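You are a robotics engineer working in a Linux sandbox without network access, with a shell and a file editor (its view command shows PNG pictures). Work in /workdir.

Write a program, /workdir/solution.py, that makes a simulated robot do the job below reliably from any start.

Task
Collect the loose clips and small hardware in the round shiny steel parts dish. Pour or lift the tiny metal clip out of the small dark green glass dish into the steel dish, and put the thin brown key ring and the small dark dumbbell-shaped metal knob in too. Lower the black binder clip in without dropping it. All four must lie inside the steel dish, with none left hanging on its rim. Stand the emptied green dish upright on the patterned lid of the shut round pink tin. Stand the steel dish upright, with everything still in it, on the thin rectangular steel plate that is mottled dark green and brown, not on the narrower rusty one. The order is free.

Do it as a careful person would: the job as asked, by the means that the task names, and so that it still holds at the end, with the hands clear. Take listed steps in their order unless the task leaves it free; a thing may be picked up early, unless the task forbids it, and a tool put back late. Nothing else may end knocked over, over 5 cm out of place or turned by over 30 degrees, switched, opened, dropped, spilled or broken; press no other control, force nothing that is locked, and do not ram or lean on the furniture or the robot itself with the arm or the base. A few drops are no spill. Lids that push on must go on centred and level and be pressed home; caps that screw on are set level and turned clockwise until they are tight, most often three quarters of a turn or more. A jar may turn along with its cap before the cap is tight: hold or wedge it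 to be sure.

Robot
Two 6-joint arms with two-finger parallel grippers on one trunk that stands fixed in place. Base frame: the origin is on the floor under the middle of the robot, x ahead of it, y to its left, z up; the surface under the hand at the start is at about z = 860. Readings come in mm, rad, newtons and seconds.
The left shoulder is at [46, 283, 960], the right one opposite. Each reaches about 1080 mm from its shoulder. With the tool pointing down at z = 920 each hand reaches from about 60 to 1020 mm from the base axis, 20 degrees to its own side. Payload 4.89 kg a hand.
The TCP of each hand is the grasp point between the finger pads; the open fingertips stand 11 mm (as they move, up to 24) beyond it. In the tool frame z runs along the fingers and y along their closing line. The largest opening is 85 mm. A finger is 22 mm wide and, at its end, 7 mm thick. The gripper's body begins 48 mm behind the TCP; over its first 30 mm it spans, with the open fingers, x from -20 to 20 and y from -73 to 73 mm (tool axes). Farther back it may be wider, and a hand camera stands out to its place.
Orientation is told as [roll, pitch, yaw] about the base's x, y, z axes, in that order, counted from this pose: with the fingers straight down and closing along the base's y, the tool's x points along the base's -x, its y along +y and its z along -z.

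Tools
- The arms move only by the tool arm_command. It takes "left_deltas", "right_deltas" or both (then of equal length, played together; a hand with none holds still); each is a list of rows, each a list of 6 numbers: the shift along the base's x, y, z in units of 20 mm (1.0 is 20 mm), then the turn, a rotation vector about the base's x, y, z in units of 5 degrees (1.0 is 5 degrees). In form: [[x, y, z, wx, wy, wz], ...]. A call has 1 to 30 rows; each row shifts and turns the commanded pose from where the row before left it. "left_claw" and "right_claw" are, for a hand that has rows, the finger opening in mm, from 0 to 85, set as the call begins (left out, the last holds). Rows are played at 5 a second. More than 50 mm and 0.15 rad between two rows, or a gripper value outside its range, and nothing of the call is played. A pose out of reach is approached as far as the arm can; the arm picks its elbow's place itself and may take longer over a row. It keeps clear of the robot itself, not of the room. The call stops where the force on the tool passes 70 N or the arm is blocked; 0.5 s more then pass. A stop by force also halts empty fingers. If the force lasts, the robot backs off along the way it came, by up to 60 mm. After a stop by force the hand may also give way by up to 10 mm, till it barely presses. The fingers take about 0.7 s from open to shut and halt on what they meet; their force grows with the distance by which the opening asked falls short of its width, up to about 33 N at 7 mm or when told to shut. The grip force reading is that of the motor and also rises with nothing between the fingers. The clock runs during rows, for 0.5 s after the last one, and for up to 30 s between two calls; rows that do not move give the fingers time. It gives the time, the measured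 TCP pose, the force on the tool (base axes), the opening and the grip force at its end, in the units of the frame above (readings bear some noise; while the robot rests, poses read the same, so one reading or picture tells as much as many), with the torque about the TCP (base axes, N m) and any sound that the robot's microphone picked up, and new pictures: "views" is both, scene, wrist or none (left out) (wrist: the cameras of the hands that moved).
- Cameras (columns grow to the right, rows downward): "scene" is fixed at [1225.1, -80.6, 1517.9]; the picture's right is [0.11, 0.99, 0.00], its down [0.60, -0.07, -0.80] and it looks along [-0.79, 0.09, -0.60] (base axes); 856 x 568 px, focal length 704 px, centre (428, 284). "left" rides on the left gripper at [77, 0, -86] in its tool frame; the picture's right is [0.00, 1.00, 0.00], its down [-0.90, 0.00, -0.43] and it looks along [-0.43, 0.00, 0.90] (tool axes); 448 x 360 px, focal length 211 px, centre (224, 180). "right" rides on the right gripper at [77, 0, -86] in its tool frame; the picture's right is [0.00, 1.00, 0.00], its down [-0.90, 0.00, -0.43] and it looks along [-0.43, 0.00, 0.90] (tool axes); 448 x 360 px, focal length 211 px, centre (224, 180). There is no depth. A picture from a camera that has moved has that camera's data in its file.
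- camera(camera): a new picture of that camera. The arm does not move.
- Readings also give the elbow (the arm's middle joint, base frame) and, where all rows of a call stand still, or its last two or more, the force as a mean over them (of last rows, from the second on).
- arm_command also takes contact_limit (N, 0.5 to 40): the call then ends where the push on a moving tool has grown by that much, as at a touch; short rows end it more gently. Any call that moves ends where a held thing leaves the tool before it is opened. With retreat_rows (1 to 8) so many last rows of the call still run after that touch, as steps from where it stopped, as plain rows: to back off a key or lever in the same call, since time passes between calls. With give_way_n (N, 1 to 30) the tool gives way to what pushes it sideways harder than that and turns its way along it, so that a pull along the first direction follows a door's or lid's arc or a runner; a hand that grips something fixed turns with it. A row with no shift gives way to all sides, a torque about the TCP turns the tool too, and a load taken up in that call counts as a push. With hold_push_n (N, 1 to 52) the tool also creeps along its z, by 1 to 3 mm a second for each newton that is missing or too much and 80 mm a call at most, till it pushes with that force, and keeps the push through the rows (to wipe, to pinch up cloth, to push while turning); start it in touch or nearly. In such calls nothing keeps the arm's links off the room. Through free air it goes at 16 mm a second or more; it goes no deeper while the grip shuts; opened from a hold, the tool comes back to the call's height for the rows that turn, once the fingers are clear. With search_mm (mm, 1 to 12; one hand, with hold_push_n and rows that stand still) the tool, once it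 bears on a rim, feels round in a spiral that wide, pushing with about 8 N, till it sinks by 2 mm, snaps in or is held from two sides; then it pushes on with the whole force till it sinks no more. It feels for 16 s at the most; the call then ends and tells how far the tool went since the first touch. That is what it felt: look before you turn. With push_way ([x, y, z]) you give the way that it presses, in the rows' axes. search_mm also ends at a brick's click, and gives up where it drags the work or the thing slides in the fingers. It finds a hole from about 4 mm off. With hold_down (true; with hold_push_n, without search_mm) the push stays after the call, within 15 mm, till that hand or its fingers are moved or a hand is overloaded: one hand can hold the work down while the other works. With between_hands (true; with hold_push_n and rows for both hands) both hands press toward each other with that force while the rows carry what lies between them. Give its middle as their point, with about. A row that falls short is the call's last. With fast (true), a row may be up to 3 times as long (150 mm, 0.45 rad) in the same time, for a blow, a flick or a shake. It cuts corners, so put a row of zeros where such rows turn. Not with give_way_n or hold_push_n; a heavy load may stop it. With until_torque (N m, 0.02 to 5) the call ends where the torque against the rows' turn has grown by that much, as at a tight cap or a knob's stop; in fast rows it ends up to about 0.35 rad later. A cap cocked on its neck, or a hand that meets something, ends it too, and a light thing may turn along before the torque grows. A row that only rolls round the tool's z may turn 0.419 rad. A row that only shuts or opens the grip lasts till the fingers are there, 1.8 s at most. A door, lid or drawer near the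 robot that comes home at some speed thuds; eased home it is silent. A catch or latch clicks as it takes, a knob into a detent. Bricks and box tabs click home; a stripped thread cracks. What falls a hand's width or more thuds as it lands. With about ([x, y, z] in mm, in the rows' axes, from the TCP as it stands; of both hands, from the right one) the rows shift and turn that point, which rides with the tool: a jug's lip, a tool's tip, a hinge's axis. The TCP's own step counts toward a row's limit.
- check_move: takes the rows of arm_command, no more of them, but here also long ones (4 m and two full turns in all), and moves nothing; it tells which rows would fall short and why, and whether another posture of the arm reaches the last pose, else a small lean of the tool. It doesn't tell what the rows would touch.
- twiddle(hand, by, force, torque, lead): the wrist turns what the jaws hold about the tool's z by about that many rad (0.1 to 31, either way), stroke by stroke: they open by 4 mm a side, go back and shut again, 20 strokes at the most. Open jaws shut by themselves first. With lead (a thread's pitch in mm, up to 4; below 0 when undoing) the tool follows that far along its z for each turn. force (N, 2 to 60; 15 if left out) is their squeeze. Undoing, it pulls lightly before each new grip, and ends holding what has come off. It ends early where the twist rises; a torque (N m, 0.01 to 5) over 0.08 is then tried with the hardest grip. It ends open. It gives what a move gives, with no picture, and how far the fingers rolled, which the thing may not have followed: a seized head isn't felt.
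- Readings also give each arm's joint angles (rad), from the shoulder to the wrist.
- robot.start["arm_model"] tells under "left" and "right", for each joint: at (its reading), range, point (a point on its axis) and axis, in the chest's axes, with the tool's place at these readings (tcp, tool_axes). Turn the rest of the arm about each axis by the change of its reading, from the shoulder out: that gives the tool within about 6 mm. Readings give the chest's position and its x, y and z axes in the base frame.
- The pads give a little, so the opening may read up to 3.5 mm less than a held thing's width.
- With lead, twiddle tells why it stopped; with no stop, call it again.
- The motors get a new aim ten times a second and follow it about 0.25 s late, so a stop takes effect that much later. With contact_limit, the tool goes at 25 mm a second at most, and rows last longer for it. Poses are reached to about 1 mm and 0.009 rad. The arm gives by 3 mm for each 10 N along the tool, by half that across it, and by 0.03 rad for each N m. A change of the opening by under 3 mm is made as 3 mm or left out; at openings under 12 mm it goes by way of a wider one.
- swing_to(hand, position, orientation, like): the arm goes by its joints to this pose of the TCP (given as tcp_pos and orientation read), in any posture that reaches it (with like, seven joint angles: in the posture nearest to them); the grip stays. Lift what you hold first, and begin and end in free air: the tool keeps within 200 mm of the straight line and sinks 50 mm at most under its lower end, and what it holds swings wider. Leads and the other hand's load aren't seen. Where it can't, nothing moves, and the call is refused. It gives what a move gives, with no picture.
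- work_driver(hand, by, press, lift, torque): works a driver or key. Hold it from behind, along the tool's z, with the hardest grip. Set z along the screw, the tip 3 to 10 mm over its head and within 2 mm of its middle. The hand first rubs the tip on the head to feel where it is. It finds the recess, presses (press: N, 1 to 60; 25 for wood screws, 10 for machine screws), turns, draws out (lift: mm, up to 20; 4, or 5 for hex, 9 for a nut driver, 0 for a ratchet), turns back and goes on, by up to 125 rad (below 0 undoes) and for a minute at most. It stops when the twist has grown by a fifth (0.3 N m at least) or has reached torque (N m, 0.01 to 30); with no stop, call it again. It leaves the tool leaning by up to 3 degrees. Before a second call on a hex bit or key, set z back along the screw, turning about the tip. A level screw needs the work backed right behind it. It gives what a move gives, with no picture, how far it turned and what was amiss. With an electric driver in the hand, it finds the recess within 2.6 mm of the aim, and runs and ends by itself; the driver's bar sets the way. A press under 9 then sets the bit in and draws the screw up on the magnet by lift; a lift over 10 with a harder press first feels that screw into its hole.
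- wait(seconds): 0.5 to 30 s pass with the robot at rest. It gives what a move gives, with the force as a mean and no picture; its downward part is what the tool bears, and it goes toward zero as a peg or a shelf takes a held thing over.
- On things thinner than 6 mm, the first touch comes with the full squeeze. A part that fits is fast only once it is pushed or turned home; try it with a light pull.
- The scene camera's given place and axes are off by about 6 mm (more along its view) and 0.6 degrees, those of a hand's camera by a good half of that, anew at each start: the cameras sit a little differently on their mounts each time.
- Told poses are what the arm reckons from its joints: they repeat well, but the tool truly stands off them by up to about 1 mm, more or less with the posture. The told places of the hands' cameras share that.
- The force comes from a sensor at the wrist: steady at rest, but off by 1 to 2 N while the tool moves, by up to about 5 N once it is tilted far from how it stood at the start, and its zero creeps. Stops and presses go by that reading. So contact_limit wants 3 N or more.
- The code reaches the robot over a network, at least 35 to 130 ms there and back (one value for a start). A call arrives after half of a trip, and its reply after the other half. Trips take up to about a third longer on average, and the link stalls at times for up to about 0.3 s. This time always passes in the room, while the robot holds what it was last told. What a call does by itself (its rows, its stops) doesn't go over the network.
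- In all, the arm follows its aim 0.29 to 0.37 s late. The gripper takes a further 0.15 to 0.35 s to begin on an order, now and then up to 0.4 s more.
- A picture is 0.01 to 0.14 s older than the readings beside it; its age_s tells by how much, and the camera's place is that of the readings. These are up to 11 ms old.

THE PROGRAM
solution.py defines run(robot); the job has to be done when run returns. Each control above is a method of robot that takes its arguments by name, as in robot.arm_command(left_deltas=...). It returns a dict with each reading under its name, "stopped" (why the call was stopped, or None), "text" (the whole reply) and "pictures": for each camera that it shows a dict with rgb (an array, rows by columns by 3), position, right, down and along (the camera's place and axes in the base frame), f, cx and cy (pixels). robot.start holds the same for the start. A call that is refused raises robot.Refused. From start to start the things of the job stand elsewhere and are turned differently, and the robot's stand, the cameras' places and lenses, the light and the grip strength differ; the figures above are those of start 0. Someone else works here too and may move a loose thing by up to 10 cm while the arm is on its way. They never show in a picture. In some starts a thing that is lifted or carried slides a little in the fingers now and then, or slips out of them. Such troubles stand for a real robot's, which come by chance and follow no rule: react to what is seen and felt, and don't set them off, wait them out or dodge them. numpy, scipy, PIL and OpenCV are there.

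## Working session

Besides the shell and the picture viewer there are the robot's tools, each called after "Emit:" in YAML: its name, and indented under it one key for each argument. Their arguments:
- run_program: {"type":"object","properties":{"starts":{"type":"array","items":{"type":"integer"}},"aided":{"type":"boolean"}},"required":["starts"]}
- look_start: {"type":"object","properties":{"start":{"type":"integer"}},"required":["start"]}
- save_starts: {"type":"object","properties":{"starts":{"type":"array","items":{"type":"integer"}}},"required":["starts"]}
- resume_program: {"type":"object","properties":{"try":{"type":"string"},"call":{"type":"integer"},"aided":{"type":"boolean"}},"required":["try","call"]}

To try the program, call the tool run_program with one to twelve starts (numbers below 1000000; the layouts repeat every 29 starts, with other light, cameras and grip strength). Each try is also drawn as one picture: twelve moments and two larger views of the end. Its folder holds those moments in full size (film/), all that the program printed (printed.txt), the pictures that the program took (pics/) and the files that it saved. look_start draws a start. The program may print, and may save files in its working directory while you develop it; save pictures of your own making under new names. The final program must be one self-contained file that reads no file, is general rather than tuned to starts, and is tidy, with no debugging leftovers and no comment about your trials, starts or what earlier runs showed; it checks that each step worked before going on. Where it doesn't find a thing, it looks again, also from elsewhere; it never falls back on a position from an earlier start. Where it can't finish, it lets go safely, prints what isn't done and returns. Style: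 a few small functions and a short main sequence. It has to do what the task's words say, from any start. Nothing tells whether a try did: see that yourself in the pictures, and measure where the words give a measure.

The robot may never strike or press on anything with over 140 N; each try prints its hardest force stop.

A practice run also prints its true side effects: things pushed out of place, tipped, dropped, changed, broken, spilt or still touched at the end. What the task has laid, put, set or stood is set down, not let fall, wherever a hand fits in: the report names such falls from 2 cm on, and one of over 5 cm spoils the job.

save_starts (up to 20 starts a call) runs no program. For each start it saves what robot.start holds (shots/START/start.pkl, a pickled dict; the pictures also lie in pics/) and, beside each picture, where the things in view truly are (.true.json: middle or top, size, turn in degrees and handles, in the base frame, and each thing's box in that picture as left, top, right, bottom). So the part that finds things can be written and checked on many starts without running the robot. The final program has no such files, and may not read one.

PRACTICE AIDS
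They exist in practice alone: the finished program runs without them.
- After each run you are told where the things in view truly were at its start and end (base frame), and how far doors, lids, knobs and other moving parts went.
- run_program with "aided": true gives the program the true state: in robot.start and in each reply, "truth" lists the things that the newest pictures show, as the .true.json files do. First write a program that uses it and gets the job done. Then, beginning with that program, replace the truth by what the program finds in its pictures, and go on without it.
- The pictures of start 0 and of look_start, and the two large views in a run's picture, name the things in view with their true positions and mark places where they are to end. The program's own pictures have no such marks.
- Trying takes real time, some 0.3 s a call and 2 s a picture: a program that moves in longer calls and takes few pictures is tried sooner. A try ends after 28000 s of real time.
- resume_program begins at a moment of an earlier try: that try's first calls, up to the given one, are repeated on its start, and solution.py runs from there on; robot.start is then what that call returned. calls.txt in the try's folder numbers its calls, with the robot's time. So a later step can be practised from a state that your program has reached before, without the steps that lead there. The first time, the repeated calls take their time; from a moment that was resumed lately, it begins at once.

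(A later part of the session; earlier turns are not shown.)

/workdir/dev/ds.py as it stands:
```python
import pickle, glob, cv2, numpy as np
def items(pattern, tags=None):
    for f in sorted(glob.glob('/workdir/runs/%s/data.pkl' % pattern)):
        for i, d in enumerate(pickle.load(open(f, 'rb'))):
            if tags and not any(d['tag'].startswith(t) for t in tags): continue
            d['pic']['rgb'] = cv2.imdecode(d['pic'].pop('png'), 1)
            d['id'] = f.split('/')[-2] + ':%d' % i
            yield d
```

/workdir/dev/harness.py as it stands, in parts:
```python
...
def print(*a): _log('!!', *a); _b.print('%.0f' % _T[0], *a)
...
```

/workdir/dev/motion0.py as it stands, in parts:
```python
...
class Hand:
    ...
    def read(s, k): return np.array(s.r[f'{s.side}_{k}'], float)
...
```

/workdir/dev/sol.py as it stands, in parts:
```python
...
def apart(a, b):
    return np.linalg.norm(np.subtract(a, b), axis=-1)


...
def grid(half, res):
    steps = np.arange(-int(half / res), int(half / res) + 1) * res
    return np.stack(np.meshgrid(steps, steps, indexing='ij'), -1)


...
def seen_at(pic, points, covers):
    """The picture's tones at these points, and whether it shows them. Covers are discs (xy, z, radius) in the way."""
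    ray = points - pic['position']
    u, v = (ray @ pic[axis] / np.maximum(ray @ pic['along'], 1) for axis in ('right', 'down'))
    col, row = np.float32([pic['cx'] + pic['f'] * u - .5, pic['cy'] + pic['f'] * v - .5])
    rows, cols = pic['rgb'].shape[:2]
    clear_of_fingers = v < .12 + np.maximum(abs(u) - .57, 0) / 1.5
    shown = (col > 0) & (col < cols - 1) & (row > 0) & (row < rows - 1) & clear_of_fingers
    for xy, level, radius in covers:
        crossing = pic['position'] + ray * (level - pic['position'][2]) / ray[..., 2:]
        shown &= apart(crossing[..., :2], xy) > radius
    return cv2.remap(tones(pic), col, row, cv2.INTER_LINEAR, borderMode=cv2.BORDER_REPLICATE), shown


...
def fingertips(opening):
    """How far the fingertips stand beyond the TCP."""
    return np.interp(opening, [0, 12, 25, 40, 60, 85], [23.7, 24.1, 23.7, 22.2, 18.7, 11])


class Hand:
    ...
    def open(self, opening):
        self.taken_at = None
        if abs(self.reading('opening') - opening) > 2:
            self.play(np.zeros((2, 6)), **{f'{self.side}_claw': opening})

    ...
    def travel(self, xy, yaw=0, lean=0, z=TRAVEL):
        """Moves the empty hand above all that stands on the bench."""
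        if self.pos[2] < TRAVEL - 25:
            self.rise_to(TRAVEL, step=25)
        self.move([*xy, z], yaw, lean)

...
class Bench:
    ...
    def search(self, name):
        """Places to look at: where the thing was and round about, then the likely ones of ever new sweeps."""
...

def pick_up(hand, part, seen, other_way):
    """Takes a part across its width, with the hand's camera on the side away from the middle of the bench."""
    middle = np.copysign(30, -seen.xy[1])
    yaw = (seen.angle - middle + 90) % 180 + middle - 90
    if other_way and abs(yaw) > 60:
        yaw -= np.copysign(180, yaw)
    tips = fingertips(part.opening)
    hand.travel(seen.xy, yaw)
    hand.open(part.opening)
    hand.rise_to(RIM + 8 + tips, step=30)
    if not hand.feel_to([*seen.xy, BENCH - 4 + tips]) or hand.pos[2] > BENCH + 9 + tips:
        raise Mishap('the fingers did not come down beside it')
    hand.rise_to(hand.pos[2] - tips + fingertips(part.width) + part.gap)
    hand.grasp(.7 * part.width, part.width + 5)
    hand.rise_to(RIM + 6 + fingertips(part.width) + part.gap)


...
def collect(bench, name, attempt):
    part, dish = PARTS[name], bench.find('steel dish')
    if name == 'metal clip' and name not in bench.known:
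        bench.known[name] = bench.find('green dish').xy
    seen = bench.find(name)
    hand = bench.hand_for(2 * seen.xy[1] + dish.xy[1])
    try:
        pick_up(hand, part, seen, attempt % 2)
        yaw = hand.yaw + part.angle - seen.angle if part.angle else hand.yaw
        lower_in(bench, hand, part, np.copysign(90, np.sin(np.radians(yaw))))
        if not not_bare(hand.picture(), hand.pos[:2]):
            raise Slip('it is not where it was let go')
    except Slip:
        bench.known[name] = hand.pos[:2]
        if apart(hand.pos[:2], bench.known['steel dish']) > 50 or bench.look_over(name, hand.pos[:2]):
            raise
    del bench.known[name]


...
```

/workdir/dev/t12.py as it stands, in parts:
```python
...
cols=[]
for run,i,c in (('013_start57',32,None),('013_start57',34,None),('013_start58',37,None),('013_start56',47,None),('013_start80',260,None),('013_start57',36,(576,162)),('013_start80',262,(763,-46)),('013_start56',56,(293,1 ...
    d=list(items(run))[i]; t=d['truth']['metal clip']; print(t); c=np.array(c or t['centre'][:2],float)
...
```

Emit:
run_program:
  starts: [60,65,70,75]
  aided: true

```text
start 60: the program ran to its end; ended at 600 s after 346 calls; force stops 0; side effects: none; picture: runs/016_start60/film.png
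truly, at the start (base frame, mm): binder clip middle [508.0, -431.0, 871.0], turned -5.0 degrees; steel parts dish middle [358.0, -26.0, 881.0], turned 51.0 degrees; metal clip middle [500.0, 150.0, 868.0], turned 90.0 degrees; key ring middle [440.0, -260.0, 864.0], turned 124.0 degrees; metal knob middle [666.0, 101.0, 871.0], turned 90.0 degrees; dark green dish middle [500.0, 150.0, 866.0], turned 90.0 degrees; tin lid middle [632.0, 273.0, 876.0], turned 90.0 degrees; green steel plate middle [479.0, -409.0, 861.0], turned -16.0 degrees; scale pan middle [645.0, -25.0, 972.0], slid to 0.0 (shut 0.0, open 20.0); clip jaw middle [497.0, 147.0, 872.0], turned to -0.0 degrees (shut 0.0, open 25.0); round steel block middle [642.0, 51.0, 877.0], turned 90.0 degrees; spring scale middle [666.0, -27.0, 904.0], turned 84.0 degrees; round tin middle [632.0, 273.0, 869.0], turned 90.0 degrees; white signal lead middle [742.0, 24.0, 866.0]; wrapped cable hank middle [729.0, 175.0, 882.0], turned 90.0 degrees; clip handle middle [507.0, -443.0, 873.0], turned to -0.0 degrees (shut 0.0, open 32.0)
truly, at the end (base frame, mm): binder clip middle [502.0, -397.0, 885.0], turned -8.0 degrees; steel parts dish middle [478.0, -408.0, 883.0], turned 53.0 degrees; metal clip middle [510.0, -446.0, 879.0], turned 11.0 degrees; key ring middle [445.0, -410.0, 880.0], turned 93.0 degrees; metal knob middle [485.0, -436.0, 889.0], turned 87.0 degrees; dark green dish middle [632.0, 274.0, 885.0], turned 92.0 degrees; tin lid middle [632.0, 273.0, 876.0], turned 90.0 degrees; green steel plate middle [479.0, -409.0, 861.0], turned -16.0 degrees; clip handle middle [501.0, -409.0, 887.0], turned to -0.0 degrees (shut 0.0, open 32.0); clip jaw middle [507.0, -444.0, 883.0], turned to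 -0.0 degrees (shut 0.0, open 25.0); black power test lead middle [579.0, 432.0, 883.0]; hinge leaf middle [588.0, -538.0, 862.0], turned 76.0 degrees; hinge leaf middle [600.0, -502.0, 862.0], turned 98.0 degrees; hinge leaf middle [601.0, -574.0, 862.0], turned 110.0 degrees; figure-eight plug middle [600.0, -650.0, 897.0], turned 90.0 degrees; round tin middle [632.0, 273.0, 869.0], turned 90.0 degrees
truly, parts that move: scale pan slides from 0 (shut) to 20 (open) mm: 0 at the start, 0 to 0 on the way, 0 at the end; clip jaw turns from 0 (shut) to 25 (open) degrees: -0 at the start, -0 to -0 on the way, -0 at the end; clip handle turns from 0 (shut) to 32 (open) degrees: -0 at the start, -0 to 0.1 on the way, -0 at the end; supply switch turns from -12 (shut) to 12 (open) degrees: -12 at the start, -12 to -12 on the way, -12 at the end; right key slides from 0 (shut) to 1 (open) mm: -0 at the start, -0 to -0 on the way, -0 at the end; up key slides from 0 (shut) to 1 (open) mm: -0 at the start, -0 to -0 on the way, -0 at the end; home key slides from 0 (shut) to 1 (open) mm: -0 at the start, -0 to -0 on the way, -0 at the end; zoom in key slides from 0 (shut) to 1 (open) mm: -0 at the start, -0 to -0 on the way, -0 at the end
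178 Could not put the key ring in the steel dish: it slipped out of the fingers
190 Could not put the key ring in the steel dish: the fingers did not come down beside it
201 Could not put the key ring in the steel dish: the fingers did not come down beside it
212 Could not put the key ring in the steel dish: the fingers did not come down beside it
291 Could not put the knob in the steel dish: it slipped out of the fingers
316 Could not put the knob in the steel dish: the fingers did not shut on it
331 Could not put the knob in the steel dish: the fingers did not come down beside it
397 Could not stand the green dish on the tin: it slipped out of the fingers
424 Could not stand the green dish on the tin: the tin is out of sight
448 Could not stand the green dish on the tin: the fingers did not come down over its wall
513 Could not stand the steel dish on the plate: it slipped out of the fingers
600 All done.

start 65: the program ran to its end; ended at 597 s after 309 calls; force stops 0; side effects: none; picture: runs/016_start65/film.png
truly, at the start (base frame, mm): binder clip middle [589.0, -397.0, 871.0], turned 7.0 degrees; steel parts dish middle [309.0, 39.0, 881.0], turned -176.0 degrees; metal clip middle [500.0, 200.0, 868.0], turned 90.0 degrees; key ring middle [337.0, -364.0, 864.0], turned 16.0 degrees; metal knob middle [666.0, 151.0, 871.0], turned 90.0 degrees; dark green dish middle [500.0, 200.0, 866.0], turned 90.0 degrees; tin lid middle [632.0, 323.0, 876.0], turned 90.0 degrees; green steel plate middle [556.0, -381.0, 861.0], turned -5.0 degrees; clip jaw middle [497.0, 197.0, 872.0], turned to -0.0 degrees (shut 0.0, open 25.0); clip handle middle [590.0, -409.0, 873.0], turned to -0.0 degrees (shut 0.0, open 32.0); scale pan middle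 [645.0, 25.0, 972.0], slid to 0.0 (shut 0.0, open 20.0); round tin middle [632.0, 323.0, 869.0], turned 90.0 degrees; round steel block middle [642.0, 101.0, 877.0], turned 90.0 degrees; hinge leaf middle [600.0, -452.0, 862.0], turned 98.0 degrees; long bolt middle [661.0, -87.0, 868.0], turned 90.0 degrees; gasket eye middle [707.0, -126.0, 871.0], turned 88.0 degrees
truly, at the end (base frame, mm): binder clip middle [573.0, -342.0, 885.0], turned -3.0 degrees; steel parts dish middle [557.0, -373.0, 883.0], turned -174.0 degrees; metal clip middle [485.0, 196.0, 868.0], turned 74.0 degrees; key ring middle [523.0, -374.0, 880.0], turned 88.0 degrees; metal knob middle [578.0, -401.0, 887.0], turned 86.0 degrees; dark green dish middle [500.0, 200.0, 866.0], turned 90.0 degrees; tin lid middle [632.0, 323.0, 876.0], turned 90.0 degrees; green steel plate middle [557.0, -379.0, 861.0], turned -4.0 degrees; black power test lead middle [579.0, 482.0, 883.0]; clip handle middle [572.0, -354.0, 887.0], turned to -0.0 degrees (shut 0.0, open 32.0); hinge leaf middle [588.0, -488.0, 862.0], turned 76.0 degrees; figure-eight plug middle [600.0, -600.0, 897.0], turned 90.0 degrees; hinge leaf middle [600.0, -452.0, 862.0], turned 98.0 degrees; hinge leaf middle [601.0, -524.0, 862.0], turned 110.0 degrees; 12 volt supply middle [585.0, 684.0, 905.0], turned 0.0 degrees; clip jaw middle [482.0, 195.0, 872.0], turned to -0.0 degrees (shut 0.0, open 25.0)
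truly, parts that move: clip jaw turns from 0 (shut) to 25 (open) degrees: -0 at the start, -0 to -0 on the way, -0 at the end; clip handle turns from 0 (shut) to 32 (open) degrees: -0 at the start, -0 to -0 on the way, -0 at the end; scale pan slides from 0 (shut) to 20 (open) mm: 0 at the start, 0 to 0 on the way, 0 at the end; supply switch turns from -12 (shut) to 12 (open) degrees: -12 at the start, -12 to -12 on the way, -12 at the end; blue right key slides from 0 (shut) to 1 (open) mm: -0 at the start, -0 to -0 on the way, -0 at the end; blue up key slides from 0 (shut) to 1 (open) mm: -0 at the start, -0 to -0 on the way, -0 at the end; up key slides from 0 (shut) to 1 (open) mm: -0 at the start, -0 to -0 on the way, -0 at the end; right key slides from 0 (shut) to 1 (open) mm: -0 at the start, -0 to -0 on the way, -0 at the end
124 Could not put the binder clip in the steel dish: it slipped out of the fingers
236 Could not put the key ring in the steel dish: it slipped out of the fingers
310 Could not put the metal clip in the steel dish: it slipped out of the fingers
326 Could not put the metal clip in the steel dish: the fingers did not come down beside it
340 Could not put the metal clip in the steel dish: the fingers did not come down beside it
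354 Could not put the metal clip in the steel dish: the fingers did not come down beside it
408 Could not stand the green dish on the tin: a loose part is in the way
412 Could not stand the green dish on the tin: a loose part is in the way
416 Could not stand the green dish on the tin: a loose part is in the way
420 Could not stand the green dish on the tin: a loose part is in the way
510 Could not put the metal clip in the steel dish: the fingers did not come down beside it
530 Could not put the metal clip in the steel dish: the fingers did not come down beside it
552 Could not put the metal clip in the steel dish: the fingers did not come down beside it
573 Could not put the metal clip in the steel dish: the fingers did not come down beside it
582 Could not stand the green dish on the tin: a loose part is in the way
586 Could not stand the green dish on the tin: a loose part is in the way
590 Could not stand the green dish on the tin: a loose part is in the way
594 Could not stand the green dish on the tin: a loose part is in the way
597 Not done: put the metal clip in the steel dish; stand the green dish on the tin

start 70: the program ran to its end; ended at 688 s after 396 calls; force stops 0; side effects: none; picture: runs/016_start70/film.png
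truly, at the start (base frame, mm): binder clip middle [528.0, -289.0, 871.0], turned 104.0 degrees; steel parts dish middle [388.0, -34.0, 881.0], turned 125.0 degrees; metal clip middle [500.0, 250.0, 868.0], turned 90.0 degrees; key ring middle [254.0, -212.0, 864.0], turned 76.0 degrees; metal knob middle [666.0, 201.0, 871.0], turned 90.0 degrees; dark green dish middle [500.0, 250.0, 866.0], turned 90.0 degrees; tin lid middle [632.0, 373.0, 876.0], turned 90.0 degrees; green steel plate middle [516.0, -324.0, 861.0], turned 92.0 degrees; scale pan middle [645.0, 75.0, 972.0], slid to 0.0 (shut 0.0, open 20.0); clip handle middle [539.0, -286.0, 873.0], turned to -0.0 degrees (shut 0.0, open 32.0); clip jaw middle [497.0, 247.0, 872.0], turned to -0.0 degrees (shut 0.0, open 25.0); long bolt middle [661.0, -37.0, 868.0], turned 90.0 degrees; round tin middle [632.0, 373.0, 869.0], turned 90.0 degrees; round steel block middle [642.0, 151.0, 877.0], turned 90.0 degrees; thin white lead middle [727.0, -56.0, 868.0]; thin white lead middle [730.0, -55.0, 868.0]
truly, at the end (base frame, mm): binder clip middle [526.0, -294.0, 885.0], turned 4.0 degrees; steel parts dish middle [512.0, -320.0, 883.0], turned 129.0 degrees; metal clip middle [442.0, 166.0, 864.0], turned 178.0 degrees; key ring middle [479.0, -326.0, 880.0], turned 99.0 degrees; metal knob middle [534.0, -341.0, 887.0], turned 93.0 degrees; dark green dish middle [630.0, 372.0, 885.0], turned 86.0 degrees; tin lid middle [632.0, 372.0, 876.0], turned 90.0 degrees; green steel plate middle [515.0, -317.0, 861.0], turned 92.0 degrees; black power test lead middle [579.0, 532.0, 883.0]; clip handle middle [526.0, -305.0, 887.0], turned to -0.0 degrees (shut 0.0, open 32.0); figure-eight plug middle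 [600.0, -550.0, 897.0], turned 90.0 degrees; hinge leaf middle [588.0, -438.0, 862.0], turned 76.0 degrees; hinge leaf middle [601.0, -474.0, 862.0], turned 110.0 degrees; hinge leaf middle [600.0, -402.0, 862.0], turned 98.0 degrees; mains plug middle [533.0, -740.0, 930.0], turned 90.0 degrees; round tin middle [632.0, 372.0, 869.0], turned 90.0 degrees
truly, parts that move: scale pan slides from 0 (shut) to 20 (open) mm: 0 at the start, 0 to 0 on the way, 0 at the end; clip handle turns from 0 (shut) to 32 (open) degrees: -0 at the start, -0 to -0 on the way, -0 at the end; clip jaw turns from 0 (shut) to 25 (open) degrees: -0 at the start, -0 to -0 on the way, -0 at the end; supply switch turns from -12 (shut) to 12 (open) degrees: -12 at the start, -12 to -12 on the way, -12 at the end; up key slides from 0 (shut) to 1 (open) mm: -0 at the start, -0 to -0 on the way, -0 at the end; home key slides from 0 (shut) to 1 (open) mm: -0 at the start, -0 to -0 on the way, -0 at the end; left key slides from 0 (shut) to 1 (open) mm: -0 at the start, -0 to -0 on the way, -0 at the end; right key slides from 0 (shut) to 1 (open) mm: -0 at the start, -0 to -0 on the way, -0 at the end
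107 Could not put the binder clip in the steel dish: it slipped out of the fingers
201 Could not put the key ring in the steel dish: it slipped out of the fingers
274 Could not put the metal clip in the steel dish: it slipped out of the fingers
294 Could not put the metal clip in the steel dish: the metal clip was not found
313 Could not put the metal clip in the steel dish: the metal clip was not found
334 Could not put the metal clip in the steel dish: the metal clip was not found
379 Could not put the knob in the steel dish: it slipped out of the fingers
410 Could not put the knob in the steel dish: the fingers did not shut on it
490 Could not stand the green dish on the tin: it slipped out of the fingers
510 Could not stand the green dish on the tin: the tin is out of sight
629 Could not put the metal clip in the steel dish: the metal clip was not found
649 Could not put the metal clip in the steel dish: the metal clip was not found
666 Could not put the metal clip in the steel dish: the metal clip was not found
685 Could not put the metal clip in the steel dish: the metal clip was not found
688 Not done: put the metal clip in the steel dish

start 75: the program ran to its end; ended at 636 s after 340 calls; force stops 0; side effects: none; picture: runs/016_start75/film.png
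truly, at the start (base frame, mm): binder clip middle [570.0, -404.0, 871.0], turned -41.0 degrees; steel parts dish middle [477.0, -13.0, 881.0], turned 78.0 degrees; metal clip middle [600.0, 200.0, 868.0], turned 90.0 degrees; key ring middle [360.0, -211.0, 864.0], turned 116.0 degrees; metal knob middle [766.0, 151.0, 871.0], turned 90.0 degrees; dark green dish middle [600.0, 200.0, 866.0], turned 90.0 degrees; tin lid middle [732.0, 323.0, 876.0], turned 90.0 degrees; green steel plate middle [559.0, -369.0, 861.0], turned -52.0 degrees; clip jaw middle [597.0, 197.0, 872.0], turned to -0.0 degrees (shut 0.0, open 25.0); scale pan middle [745.0, 25.0, 972.0], slid to 0.0 (shut 0.0, open 20.0); clip handle middle [562.0, -413.0, 873.0], turned to -0.0 degrees (shut 0.0, open 32.0); round steel block middle [742.0, 101.0, 877.0], turned 90.0 degrees; round tin middle [732.0, 323.0, 869.0], turned 90.0 degrees; long bolt middle [761.0, -87.0, 868.0], turned 90.0 degrees; spring scale middle [766.0, 23.0, 904.0], turned 84.0 degrees; black power test lead middle [679.0, 482.0, 883.0]
truly, at the end (base frame, mm): binder clip middle [575.0, -335.0, 885.0], turned 0.0 degrees; steel parts dish middle [558.0, -362.0, 883.0], turned 78.0 degrees; key ring middle [527.0, -367.0, 880.0], turned 93.0 degrees; metal knob middle [687.0, 85.0, 871.0], turned 92.0 degrees; dark green dish middle [737.0, 325.0, 885.0], turned 81.0 degrees; tin lid middle [736.0, 325.0, 876.0], turned 90.0 degrees; green steel plate middle [571.0, -368.0, 861.0], turned -55.0 degrees; clip handle middle [575.0, -347.0, 887.0], turned to -0.0 degrees (shut 0.0, open 32.0); black power test lead middle [679.0, 483.0, 883.0]; hinge leaf middle [688.0, -488.0, 862.0], turned 76.0 degrees; figure-eight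 plug middle [700.0, -600.0, 897.0], turned 90.0 degrees; hinge leaf middle [700.0, -452.0, 862.0], turned 98.0 degrees; hinge leaf middle [701.0, -524.0, 862.0], turned 110.0 degrees
truly, parts that move: clip jaw turns from 0 (shut) to 25 (open) degrees: -0 at the start, -0 to -0 on the way, -0 at the end; scale pan slides from 0 (shut) to 20 (open) mm: 0 at the start, 0 to 0 on the way, 0 at the end; clip handle turns from 0 (shut) to 32 (open) degrees: -0 at the start, -0 to -0 on the way, -0 at the end; supply switch turns from -12 (shut) to 12 (open) degrees: -12 at the start, -12 to -12 on the way, -12 at the end; home key slides from 0 (shut) to 1 (open) mm: -0 at the start, -0 to -0 on the way, -0 at the end; left key slides from 0 (shut) to 1 (open) mm: -0 at the start, -0 to -0 on the way, -0 at the end; blue up key slides from 0 (shut) to 1 (open) mm: -0 at the start, -0 to -0 on the way, -0 at the end; blue right key slides from 0 (shut) to 1 (open) mm: -0 at the start, -0 to -0 on the way, -0 at the end
116 Could not put the binder clip in the steel dish: it slipped out of the fingers
202 Could not put the key ring in the steel dish: it slipped out of the fingers
315 Could not put the knob in the steel dish: it slipped out of the fingers
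339 Could not put the knob in the steel dish: the fingers did not come down beside it
362 Could not put the knob in the steel dish: the fingers did not come down beside it
384 Could not put the knob in the steel dish: the fingers did not come down beside it
411 Could not stand the green dish on the tin: it slipped out of the fingers
426 Could not stand the green dish on the tin: the fingers did not come down over its wall
436 Could not stand the green dish on the tin: the fingers did not come down over its wall
446 Could not stand the green dish on the tin: the fingers did not come down over its wall
532 Could not put the knob in the steel dish: the fingers did not come down beside it
555 Could not put the knob in the steel dish: the fingers did not come down beside it
576 Could not put the knob in the steel dish: the fingers did not come down beside it
598 Could not put the knob in the steel dish: the fingers did not come down beside it
636 Not done: put the knob in the steel dish
```

```bash
cd /workdir; cat > dev/e_l.py <<'EOF'
import glob,re,sys
for f in sorted(glob.glob('/workdir/runs/01[45]*/log.txt')+glob.glob('/workdir/runs/01[7-9]*/log.txt')+glob.glob('/workdir/runs/02*/log.txt')):
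    out=[];step=None;g=None;last=None
    for l in open(f):
        m=re.search(r'call \d+ (\w+) \[([^\]]*)\] open (\S+) .*claw (\S+) ?(.*)',l)
        if 'STEP' in l: step=l.split()[4][:5]
        if not m: continue
        z=float(m[2].split()[2]);o=float(m[3])
        if m[4]=='0': g=(z,o)
        elif m[4]=='None' and g: out.append('%s %.1f/%.1f'%(step,z-g[0],o-g[1])); g=None
        elif m[4]!='None': g=None
    print(f.split('/')[-2],' | '.join(out))
EOF
python dev/e_l.py; grep -h SOUND runs/01[45]*/log.txt | head
```

```text
014_start100 binde 12.2/0.0 | key 13.9/0.0 | metal 8.9/0.0 | knob 14.2/0.0 | green 19.2/0.0 | steel 1.7/0.0
014_start101 binde 12.1/0.0 | key 13.8/0.0 | metal 9.0/0.0 | knob 14.2/0.0 | green 19.0/0.0 | steel 1.7/0.0
014_start102 binde 12.5/0.0 | key 14.0/0.0 | metal 9.5/0.0 | knob 14.3/0.0 | green 19.3/0.0 | steel 2.1/0.0
014_start103 binde 12.0/0.0 | key 13.8/0.0 | metal 18.3/0.0 | metal 21.5/0.0 | knob 22.7/0.0 | green 19.3/0.0 | steel 1.8/0.0
014_start104 binde 12.1/0.0 | key 13.9/0.0 | metal 9.0/0.0 | knob 14.2/0.0 | green 18.9/0.0 | steel 1.8/0.0
014_start105 binde 12.5/0.0 | key 14.0/0.0 | metal 9.1/0.0 | knob 14.2/0.0 | green 19.0/0.0 | steel 1.7/0.0
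014_start106 binde 12.0/0.0 | key 14.0/0.0 | metal 9.0/0.0 | knob 14.4/0.0 | green 19.1/0.0 | steel 1.7/0.0
014_start107 binde 12.0/0.0 | key 13.9/0.0 | metal 9.2/0.0 | knob 14.4/0.0 | green 19.1/0.0 | steel 0.9/0.0
014_start108 binde 12.2/0.0 | key 14.1/0.0 | metal 9.3/0.0 | knob 14.2/0.0 | green 19.1/0.0 | steel 1.7/0.0
014_start109 binde 12.5/-1.7 | key 31.6/0.3 | key 30.1/0.0 | metal 9.1/0.0 | knob 14.0/0.0
015_start110 binde 12.4/0.0 | key 14.1/0.0 | metal 8.9/0.0 | knob 13.9/0.0 | green 19.4/0.0 | steel 1.8/0.0
015_start111 binde 12.2/0.0 | key 13.6/0.0 | metal 9.1/0.0 | knob 13.9/0.0 | green 19.3/0.0 | steel 1.9/0.0
015_start112 binde 12.5/0.0 | key 13.8/0.0 | metal 9.1/0.0 | knob 14.0/0.0 | green 19.3/0.0 | steel 2.0/0.0
015_start113 binde 12.4/-0.4 | key 13.8/0.0 | metal 9.0/0.0 | knob 13.8/0.0 | green 19.2/0.0 | steel 2.1/0.0
015_start114 binde 12.3/0.0 | key 13.8/0.0 | metal 9.2/0.0 | knob 14.8/0.0 | green 19.1/0.0 | steel 1.6/0.0
015_start115 binde 12.2/0.0 | key 13.9/0.0 | metal 9.2/0.0 | knob 14.4/0.0 | green 19.3/0.0 | steel 1.9/0.0
```

```bash
cd /workdir; dev/show 016_start65 300 345; echo; dev/show 016_start70 268 300; echo; dev/show 016_start75 255 340;
```

```text
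 301.4   call 147 left [496.5 196.8 888.6] open 30.1 F [-0.1, -0.2, -0.5]  touch
 304.1   call 149 left [496.6 196.8 892.2] open 8.4 F [-0.3, 0.0, -0.3] claw 0 
 305.8 DROP at 0.00 [496.1 196.7 934.5]
 307.8   call 151 left [496.2 196.7 934.5] open 17.8 F [-0.4, 0.2, -0.2] claw 18.4 
 309.6   call 152 left [496.2 196.7 934.5] open 0.0 F [-0.5, 0.6, -0.4] claw 0 
 309.6 !! Could not put the metal clip in the steel dish: it slipped out of the fingers
 313.3   locate steel dish r 100 at [393.  52.] -> 0.78 [391.5  52. ] 0 | true [392.0, 52.0, 881.0] -171.0 pic 38
 315.3   locate metal clip r 100 at [496. 197.] -> 0.86 [481.2 195.2] 114 | true [485.0, 196.0, 868.0] 74.0 pic 39
 321.2   call 159 left [ 480.5  195.3 1030. ] open 30.1 F [0.0, 0.6, -0.3] claw 30 
 325.5   call 161 left [481.2 195.4 895.8] open 30.1 F [-1.0, 0.7, 0.9]  touch
 325.5 !! Could not put the metal clip in the steel dish: the fingers did not come down beside it
 331.3   locate steel dish r 100 at [392.  52.] -> 0.79 [391.5  52. ] 0 | true [392.0, 52.0, 881.0] -171.0 pic 40
 333.1   locate metal clip r 100 at [481. 195.] -> 0.86 [481.2 195.2] 114 | true [485.0, 196.0, 868.0] 74.0 pic 41
 340.5   call 169 left [481.2 194.4 895.9] open 30.1 F [-0.6, 0.3, 1.1]  touch
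 340.5 !! Could not put the metal clip in the steel dish: the fingers did not come down beside it

 270.4 DROP at 0.28 [464.6 161.2 935. ]
 272.2   call 142 left [464.6 161.3 935.1] open 18.5 F [0.1, 0.6, 0.0] claw 18.5 
 273.9   call 143 left [464.6 161.3 935.1] open 0.0 F [0.0, 0.4, 0.0] claw 0 
 273.9 !! Could not put the metal clip in the steel dish: it slipped out of the fingers
 281.5   locate steel dish r 100 at [387. -35.] -> 0.80 [387. -35.] 0 | true [388.0, -34.0, 881.0] 125.0 pic 38
 287.2   locate metal clip r 100 at [465. 161.] -> 0.45 [494.6 234.8] 120 | true [442.0, 166.0, 864.0] 178.0 pic 39
 288.7   locate metal clip r 100 at [375. 161.] -> 0.39 [383.6  62.3] 90 | true [442.0, 166.0, 864.0] 178.0 pic 40
 290.3   locate metal clip r 100 at [465. 251.] -> 0.40 [542.6 233.3] 66 | true [442.0, 166.0, 864.0] 178.0 pic 41
 291.9   locate metal clip r 100 at [555. 161.] -> 0.47 [629.6 161.3] 66 | true [442.0, 166.0, 864.0] 178.0 pic 42
 293.5   locate metal clip r 100 at [465.  71.] -> 0.47 [539.6  38.3] 90 | true [442.0, 166.0, 864.0] 178.0 pic 43
 293.5 !! Could not put the metal clip in the steel dish: the metal clip was not found
 299.7   locate steel dish r 100 at [387. -35.] -> 0.80 [387. -35.] 0 | true [388.0, -34.0, 881.0] 125.0 pic 44

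 257.1   call 134 left [597.1 197.4 888.6] open 30.0 F [0.3, 0.2, 0.8]  touch
 259.6   call 136 left [596.7 197.5 891.7] open 8.4 F [0.0, -0.3, 0.1] claw 0 
 265.4 DROP at 0.85 [489.5  -6.9 934.4]
 267.0   call 140 left [489.5  -6.9 934.4] open 18.0 F [0.1, 0.5, -0.1] claw 18.4 
 268.7   call 141 left [489.5  -6.9 934.4] open 0.0 F [0.1, 0.7, 0.1] claw 0 
 277.9   locate metal clip r 100 at [490.  -7.] -> 0.33 [471.5  87.6] 90 | true [457.0, -38.0, 880.0] 81.0 pic 37
 277.9 STEP put the knob in the steel dish
 279.9   locate steel dish r 100 at [477. -14.] -> 0.77 [477. -14.] 0 | true [477.0, -13.0, 881.0] 78.0 pic 38
 294.0   locate knob r 100 at [766. 151.] -> 0.77 [766.5 151. ] 90 | true [766.0, 151.0, 871.0] 90.0 pic 39
 299.2   call 152 left [ 765.9  152.  1031.3] open 38.0 F [0.4, 0.1, -0.2] claw 38 
 305.0   call 155 left [766.7 150.9 882.7] open 38.0 F [0.1, -0.2, 0.8]  touch
 307.5   call 157 left [766.8 150.8 884.7] open 22.0 F [-0.2, -0.2, 0.2] claw 0 
 311.9 DROP at 0.30 [687.   95.5 933.8]
 313.6   call 161 left [686.9  95.5 933.7] open 31.6 F [0.2, 0.5, -0.4] claw 32.0 
 315.2   call 162 left [686.9  95.5 933.7] open 0.0 F [0.1, 0.5, -0.3] claw 0 
 315.2 !! Could not put the knob in the steel dish: it slipped out of the fingers
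 323.8   locate steel dish r 100 at [477. -14.] -> 0.78 [477. -14.] 0 | true [477.0, -13.0, 881.0] 78.0 pic 40
 330.3   locate knob r 100 at [687.  96.] -> 0.79 [686.9  85. ] 90 | true [687.0, 85.0, 871.0] 92.0 pic 41
 335.4   call 171 left [ 686.4   85.4 1030.9] open 38.0 F [-0.3, -0.1, -0.1] claw 38 
 338.7   call 173 left [686.8  84.9 910.2] open 38.0 F [-0.5, -0.5, 0.7]  touch
 338.7 !! Could not put the knob in the steel dish: the fingers did not come down beside it
```

```bash
cd /workdir/dev; python - <<'EOF'
from ds import *
from sol import *
ims=[]
for run in ('016_start70','013_start56','013_start57','013_start58','013_start80','016_start65'):
    n=0
    for d in items(run):
        t=d['truth'].get('metal clip')
        cs=[c for c in d['calls'] if c[0]=='metal clip']
        if not t or not cs or t['centre'][2]>875: continue
        c=np.array(t['centre'][:2]); p=d['pic']; ctr=p['position'][:2]+p['along'][:2]*100
        if apart(c,ctr)>70: continue
        key=(run,tuple(c))
        if key in [k for k,_ in ims]: continue
        pts=np.insert(grid(40,.25)+c,2,868,-1); ray=pts-p['position']
        u,v=(ray@p[a]/(ray@p['along']) for a in ('right','down'))
        im=cv2.remap(p['rgb'],np.float32(p['cx']+p['f']*u-.5),np.float32(p['cy']+p['f']*v-.5),cv2.INTER_CUBIC)[...,::-1].copy()
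        cv2.putText(im,'%s z%d t%s'%(d['id'][4:],t['centre'][2],t.get('tilt')),(3,15),0,.5,(0,255,255),1)
        ims.append((key,im))
ims=[i for _,i in ims]
while len(ims)%4: ims.append(ims[0]*0)
cv2.imwrite('a.png',np.vstack([np.hstack(ims[i:i+4]) for i in range(0,len(ims),4)]))
EOF
```

```text
(no output)
```

View /workdir/dev/a.png

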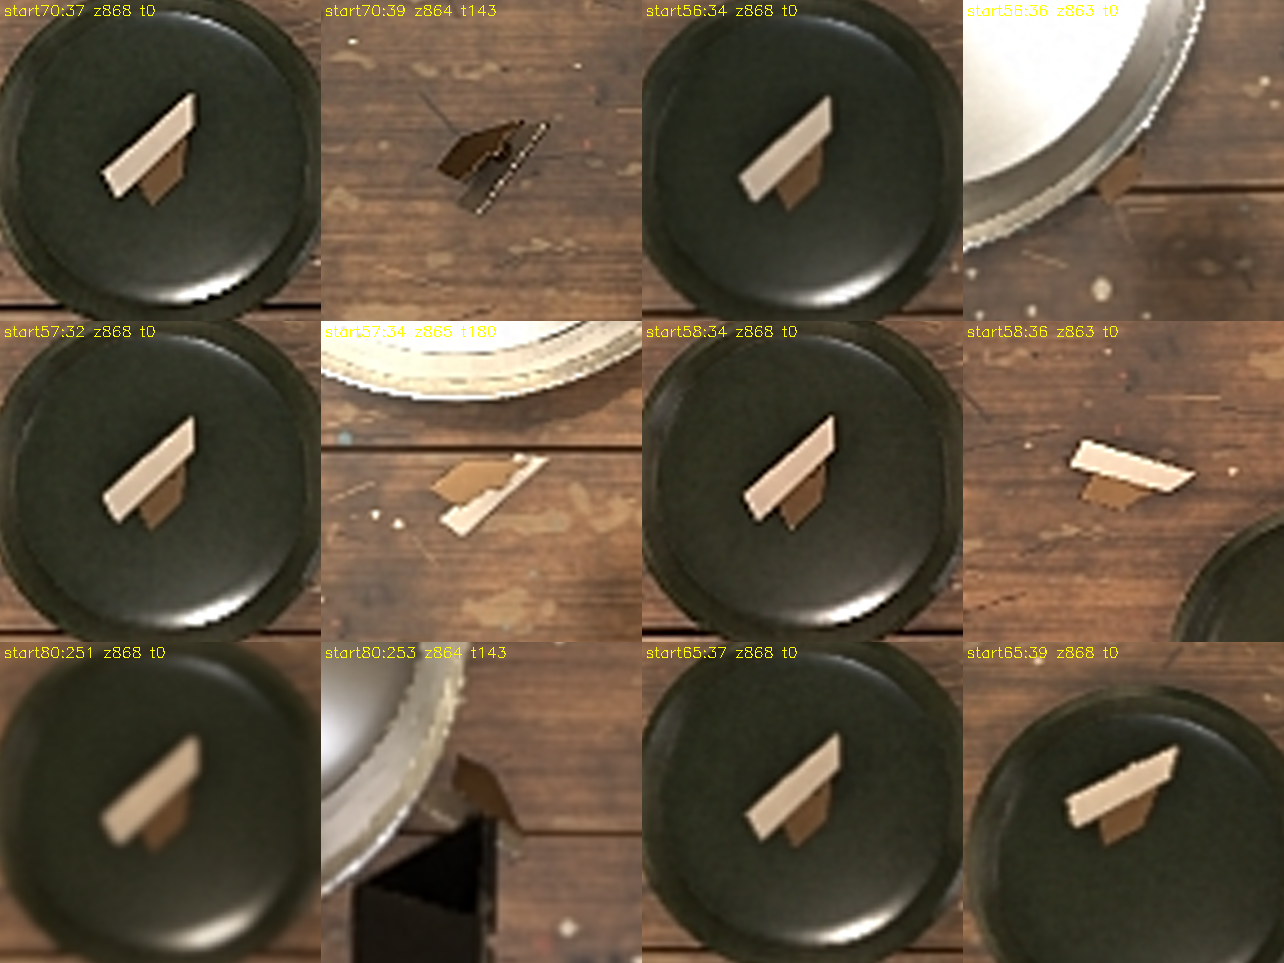

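```bash
cd /workdir; dev/show 016_start75 390 520; echo; dev/show 016_start70 480 610 | grep -v 'metal clip'
```

```text
 390.6   locate green dish r 100 at [600. 199.] -> 0.83 [600. 199.] 0 | true [600.0, 200.0, 866.0] 90.0 pic 47
 393.1   call 200 left [ 600.4  255.9 1029.9] open 24.0 F [0.2, -0.3, -0.6] claw 24 
 399.1   call 203 left [599.6 243.5 887.4] open 24.0 F [-0.4, -0.4, 0.5]  touch
 401.6   call 205 left [599.8 243.6 888.4] open 8.4 F [-0.3, -0.1, -0.2] claw 0 
 407.1 DROP at 0.76 [700.3 337.3 928.1]
 408.8   call 209 left [699.4 337.9 928.1] open 18.8 F [-0.4, -0.7, -0.3] claw 18.4 
 410.6   call 210 left [699.4 337.9 928.1] open 0.0 F [-0.4, -0.6, -0.3] claw 0 
 410.6 !! Could not stand the green dish on the tin: it slipped out of the fingers
 413.4   locate tin r 100 at [732. 323.] -> 0.63 [732. 323.] 0 | true [733.0, 323.0, 876.0] 90.0 pic 48
 414.4   locate green dish r 100 at [700. 293.] -> 0.73 [668.1 279.8] 0 | true [667.0, 279.0, 877.0] 85.0 pic 49
 415.5   locate green dish r 100 at [668. 280.] -> 0.64 [669.6 279.8] 0 | true [667.0, 279.0, 877.0] 85.0 pic 50
 418.9   call 219 left [ 637.4  327.1 1029. ] open 24.0 F [-0.2, -0.6, -0.3] claw 24 
 423.9   call 222 left [642.7 318.6 897.1] open 24.0 F [-0.3, -1.3, 1.0]  touch
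 425.5 !! Could not stand the green dish on the tin: the fingers did not come down over its wall
 428.6   locate tin r 100 at [732. 323.] -> 0.64 [733.5 323. ] 0 | true [733.0, 323.0, 876.0] 89.0 pic 51
 429.8   locate green dish r 100 at [670. 280.] -> 0.63 [669.6 278.3] 0 | true [667.0, 279.0, 877.0] 84.0 pic 52
 434.9   call 231 left [699.9 320.4 913.2] open 24.0 F [-0.5, -1.1, 2.4]  touch
 436.2 !! Could not stand the green dish on the tin: the fingers did not come down over its wall
 439.3   locate tin r 100 at [734. 323.] -> 0.65 [733.5 323. ] 0 | true [734.0, 324.0, 876.0] 89.0 pic 53
 440.5   locate green dish r 100 at [670. 278.] -> 0.62 [668.1 275.3] 0 | true [665.0, 276.0, 876.0] 84.0 pic 54
 445.1   call 240 left [668.  326.9 910.4] open 24.0 F [-0.6, -0.5, -0.8]  touch
 446.4 !! Could not stand the green dish on the tin: the fingers did not come down over its wall
 446.4 STEP stand the steel dish on the plate
 462.6   locate plate r 100 at [ 558. -370.] -> 0.83 [ 558.  -369.5] 132 | true [559.0, -369.0, 861.0] -52.0 pic 55
 465.7   locate steel dish r 100 at [477. -14.] -> 0.77 [477. -14.] 0 | true [477.0, -13.0, 881.0] 78.0 pic 56
 469.2   call 249 right [ 478.4 -102.9 1029.7] open 24.0 F [-0.6, 0.5, -0.9] claw 24 
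 476.4   call 253 right [477.9 -85.7 903.2] open 2.8 F [-1.7, 1.4, -0.5] claw 0 
 483.4 DROP at 0.70 [ 533.9 -334.3  926.3]
 485.1   call 257 right [ 533.9 -334.8  926.3] open 13.2 F [-0.9, -1.2, -0.9] claw 12.8 
 486.9   call 258 right [ 534.4 -334.   926.1] open 2.8 F [-1.1, -0.4, -0.8] claw 0 
 491.4   call 261 right [ 558.5 -440.8  922.9] open 2.4 F [-1.0, 1.0, 0.4]  touch
 492.8   call 262 right [ 558.5 -440.8  922.9] open 24.0 F [-0.6, 0.3, -0.8] claw 24 
 497.3   locate steel dish r 100 at [ 558. -369.] -> 0.75 [ 557.6 -364.6] 0 | true [558.0, -362.0, 883.0] 78.0 pic 57
 507.2   locate plate r 100 at [ 558. -370.] -> 0.78 [ 571.5 -368. ] 132 | true [571.0, -368.0, 861.0] -55.0 pic 58
 507.2 STEP put the knob in the steel dish
 512.0   locate steel dish r 100 at [ 558. -365.] -> 0.75 [ 559.1 -364.6] 0 | true [558.0, -362.0, 883.0] 78.0 pic 62
 517.8   locate knob r 100 at [687.  85.] -> 0.86 [686.9  85. ] 90 | true [687.0, 85.0, 871.0] 92.0 pic 63

 486.0 DROP at 0.79 [602.1 392.6 928. ]
 487.7   call 262 left [602.  392.8 928. ] open 18.8 F [-0.7, 0.2, 0.0] claw 18.5 
 489.6   call 263 left [602.  392.8 928. ] open 0.0 F [-0.7, 0.3, 0.1] claw 0 
 489.6 !! Could not stand the green dish on the tin: it slipped out of the fingers
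 492.4   locate tin r 100 at [630. 374.] -> 0.52 [630. 374.] 0 | true [632.0, 373.0, 876.0] 90.0 pic 67
 493.5   locate green dish r 100 at [602. 348.] -> 0.65 [602.2 353. ] 0 | true [600.0, 352.0, 885.0] 83.0 pic 68
 496.9   call 270 left [ 569.4  399.2 1030.1] open 24.0 F [-0.8, 0.2, -0.1] claw 24 
 504.3   call 274 left [576.4 389.5 905.4] open 8.8 F [-2.1, 0.7, 4.7] claw 0 
 510.2   call 278 left [604.6 411.2 908.7] open 8.0 F [-0.7, 0.0, 0.4]  touch
 510.2   locate tin r 120 at [630. 374.] -> 0.35 [628.5 372.5] 0 | true [633.0, 372.0, 876.0] 90.0 pic 69
 510.2 !! Could not stand the green dish on the tin: the tin is out of sight
 517.0   call 283 left [576.3 389.2 908.9] open 8.0 F [-1.1, 0.6, -1.3]  touch
 518.5   call 284 left [576.3 389.2 909.1] open 24.5 F [-1.1, 0.9, 0.7] claw 24.0 
 521.9   locate tin r 100 at [630. 374.] -> 0.52 [630.  372.5] 0 | true [633.0, 372.0, 876.0] 90.0 pic 70
 523.0   locate green dish r 100 at [630. 375.] -> 0.67 [601.9 350.7] 0 | true [602.0, 353.0, 885.0] 85.0 pic 71
 524.1   locate green dish r 100 at [602. 351.] -> 0.65 [603.4 353.7] 0 | true [602.0, 353.0, 885.0] 85.0 pic 72
 532.0   call 295 left [628.6 389.8 906.8] open 24.5 F [-0.1, 0.4, 0.7]  touch
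 534.5   call 297 left [628.6 389.6 907. ] open 8.0 F [-1.1, 0.3, -0.7] claw 0 
 540.8   call 301 left [655.1 408.4 906.8] open 8.0 F [-0.1, 0.3, 0.3]  touch
 540.8   locate tin r 120 at [630. 372.] -> 0.45 [631.5 374. ] 0 | true [632.0, 372.0, 876.0] 90.0 pic 73
 542.4   call 303 left [655.1 408.4 906.9] open 24.5 F [-0.6, 0.2, 0.0] claw 24 
 547.5   locate green dish r 100 at [630. 372.] -> 0.78 [631.4 372.5] 0 | true [630.0, 372.0, 885.0] 86.0 pic 74
 548.6   locate tin r 100 at [632. 374.] -> 0.84 [630.  372.5] 0 | true [632.0, 372.0, 876.0] 90.0 pic 75
 548.6 STEP stand the steel dish on the plate
 563.2   locate plate r 100 at [ 514. -324.] -> 0.83 [ 514.5 -324.5] 96 | true [516.0, -324.0, 861.0] 92.0 pic 76
 566.8   locate steel dish r 100 at [387. -36.] -> 0.80 [387. -35.] 0 | true [388.0, -34.0, 881.0] 125.0 pic 77
 570.6   call 316 right [ 387.4 -123.1 1030.5] open 23.5 F [0.4, -0.3, -0.7] claw 24 
 578.3   call 320 right [ 387.3 -107.7  903.1] open 2.8 F [1.6, 1.5, 1.5] claw 0 
 586.2 DROP at 0.93 [ 506.1 -376.4  926.1]
 587.9   call 324 right [ 505.9 -376.7  925.9] open 13.2 F [0.9, -1.3, -1.7] claw 12.8 
 590.5   call 325 right [ 505.1 -375.7  925.8] open 2.5 F [0.6, 0.0, -0.5] claw 0 
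 592.8   call 327 right [ 514.7 -398.4  922.9] open 2.5 F [0.4, -0.5, 0.3]  touch
 594.4   call 328 right [ 514.7 -398.4  922.9] open 24.0 F [1.0, -0.4, -0.3] claw 24 
 599.0   locate steel dish r 100 at [ 514. -326.] -> 0.77 [ 509.9 -321.2] 0 | true [512.0, -320.0, 883.0] 129.0 pic 78
```

```bash
cd /workdir/dev; python - <<'EOF'
s=open('sol.py').read()
def rep(a,b):
    global s
    assert s.count(a)==1,(s.count(a),a)
    s=s.replace(a,b)
rep('''def pick_up(hand, part, seen, other_way):
    """Takes a part across its width, with the hand's camera on the side away from the middle of the bench."""
''','''def pick_up(hand, part, seen, attempt):
    """Takes a part across its width, with the hand's camera on the side away from the middle of the bench.

    Further attempts come the other way round or with the fingers closer together, in case something is in the way.
    """
''')
rep("    if other_way and abs(yaw) > 60:\n","    if attempt % 2 and abs(yaw) > 60:\n")
rep('''    tips = fingertips(part.opening)
    hand.travel(seen.xy, yaw)
    hand.open(part.opening)
''','''    opening = part.opening if attempt < 2 else (part.opening + part.width) / 2
    tips = fingertips(opening)
    hand.travel(seen.xy, yaw)
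    hand.open(opening)
''')
rep("pick_up(hand, part, seen, attempt % 2)","pick_up(hand, part, seen, attempt)")
open('sol.py','w').write(s)
import random
random.seed(5)
print([29*random.randrange(1000,34000)+k for k in range(29)])
EOF
awk 'length>120' sol.py; cat sol.py harness.py > ../solution.py
```

```text
[514460, 710385, 84102, 913938, 502313, 127547, 327097, 244158, 735593, 920469, 497621, 752648, 222790, 502873, 53925, 440902, 804708, 560181, 375046, 769157, 332331, 165727, 292748, 874431, 269811, 280339, 32390, 39119, 427082]
```

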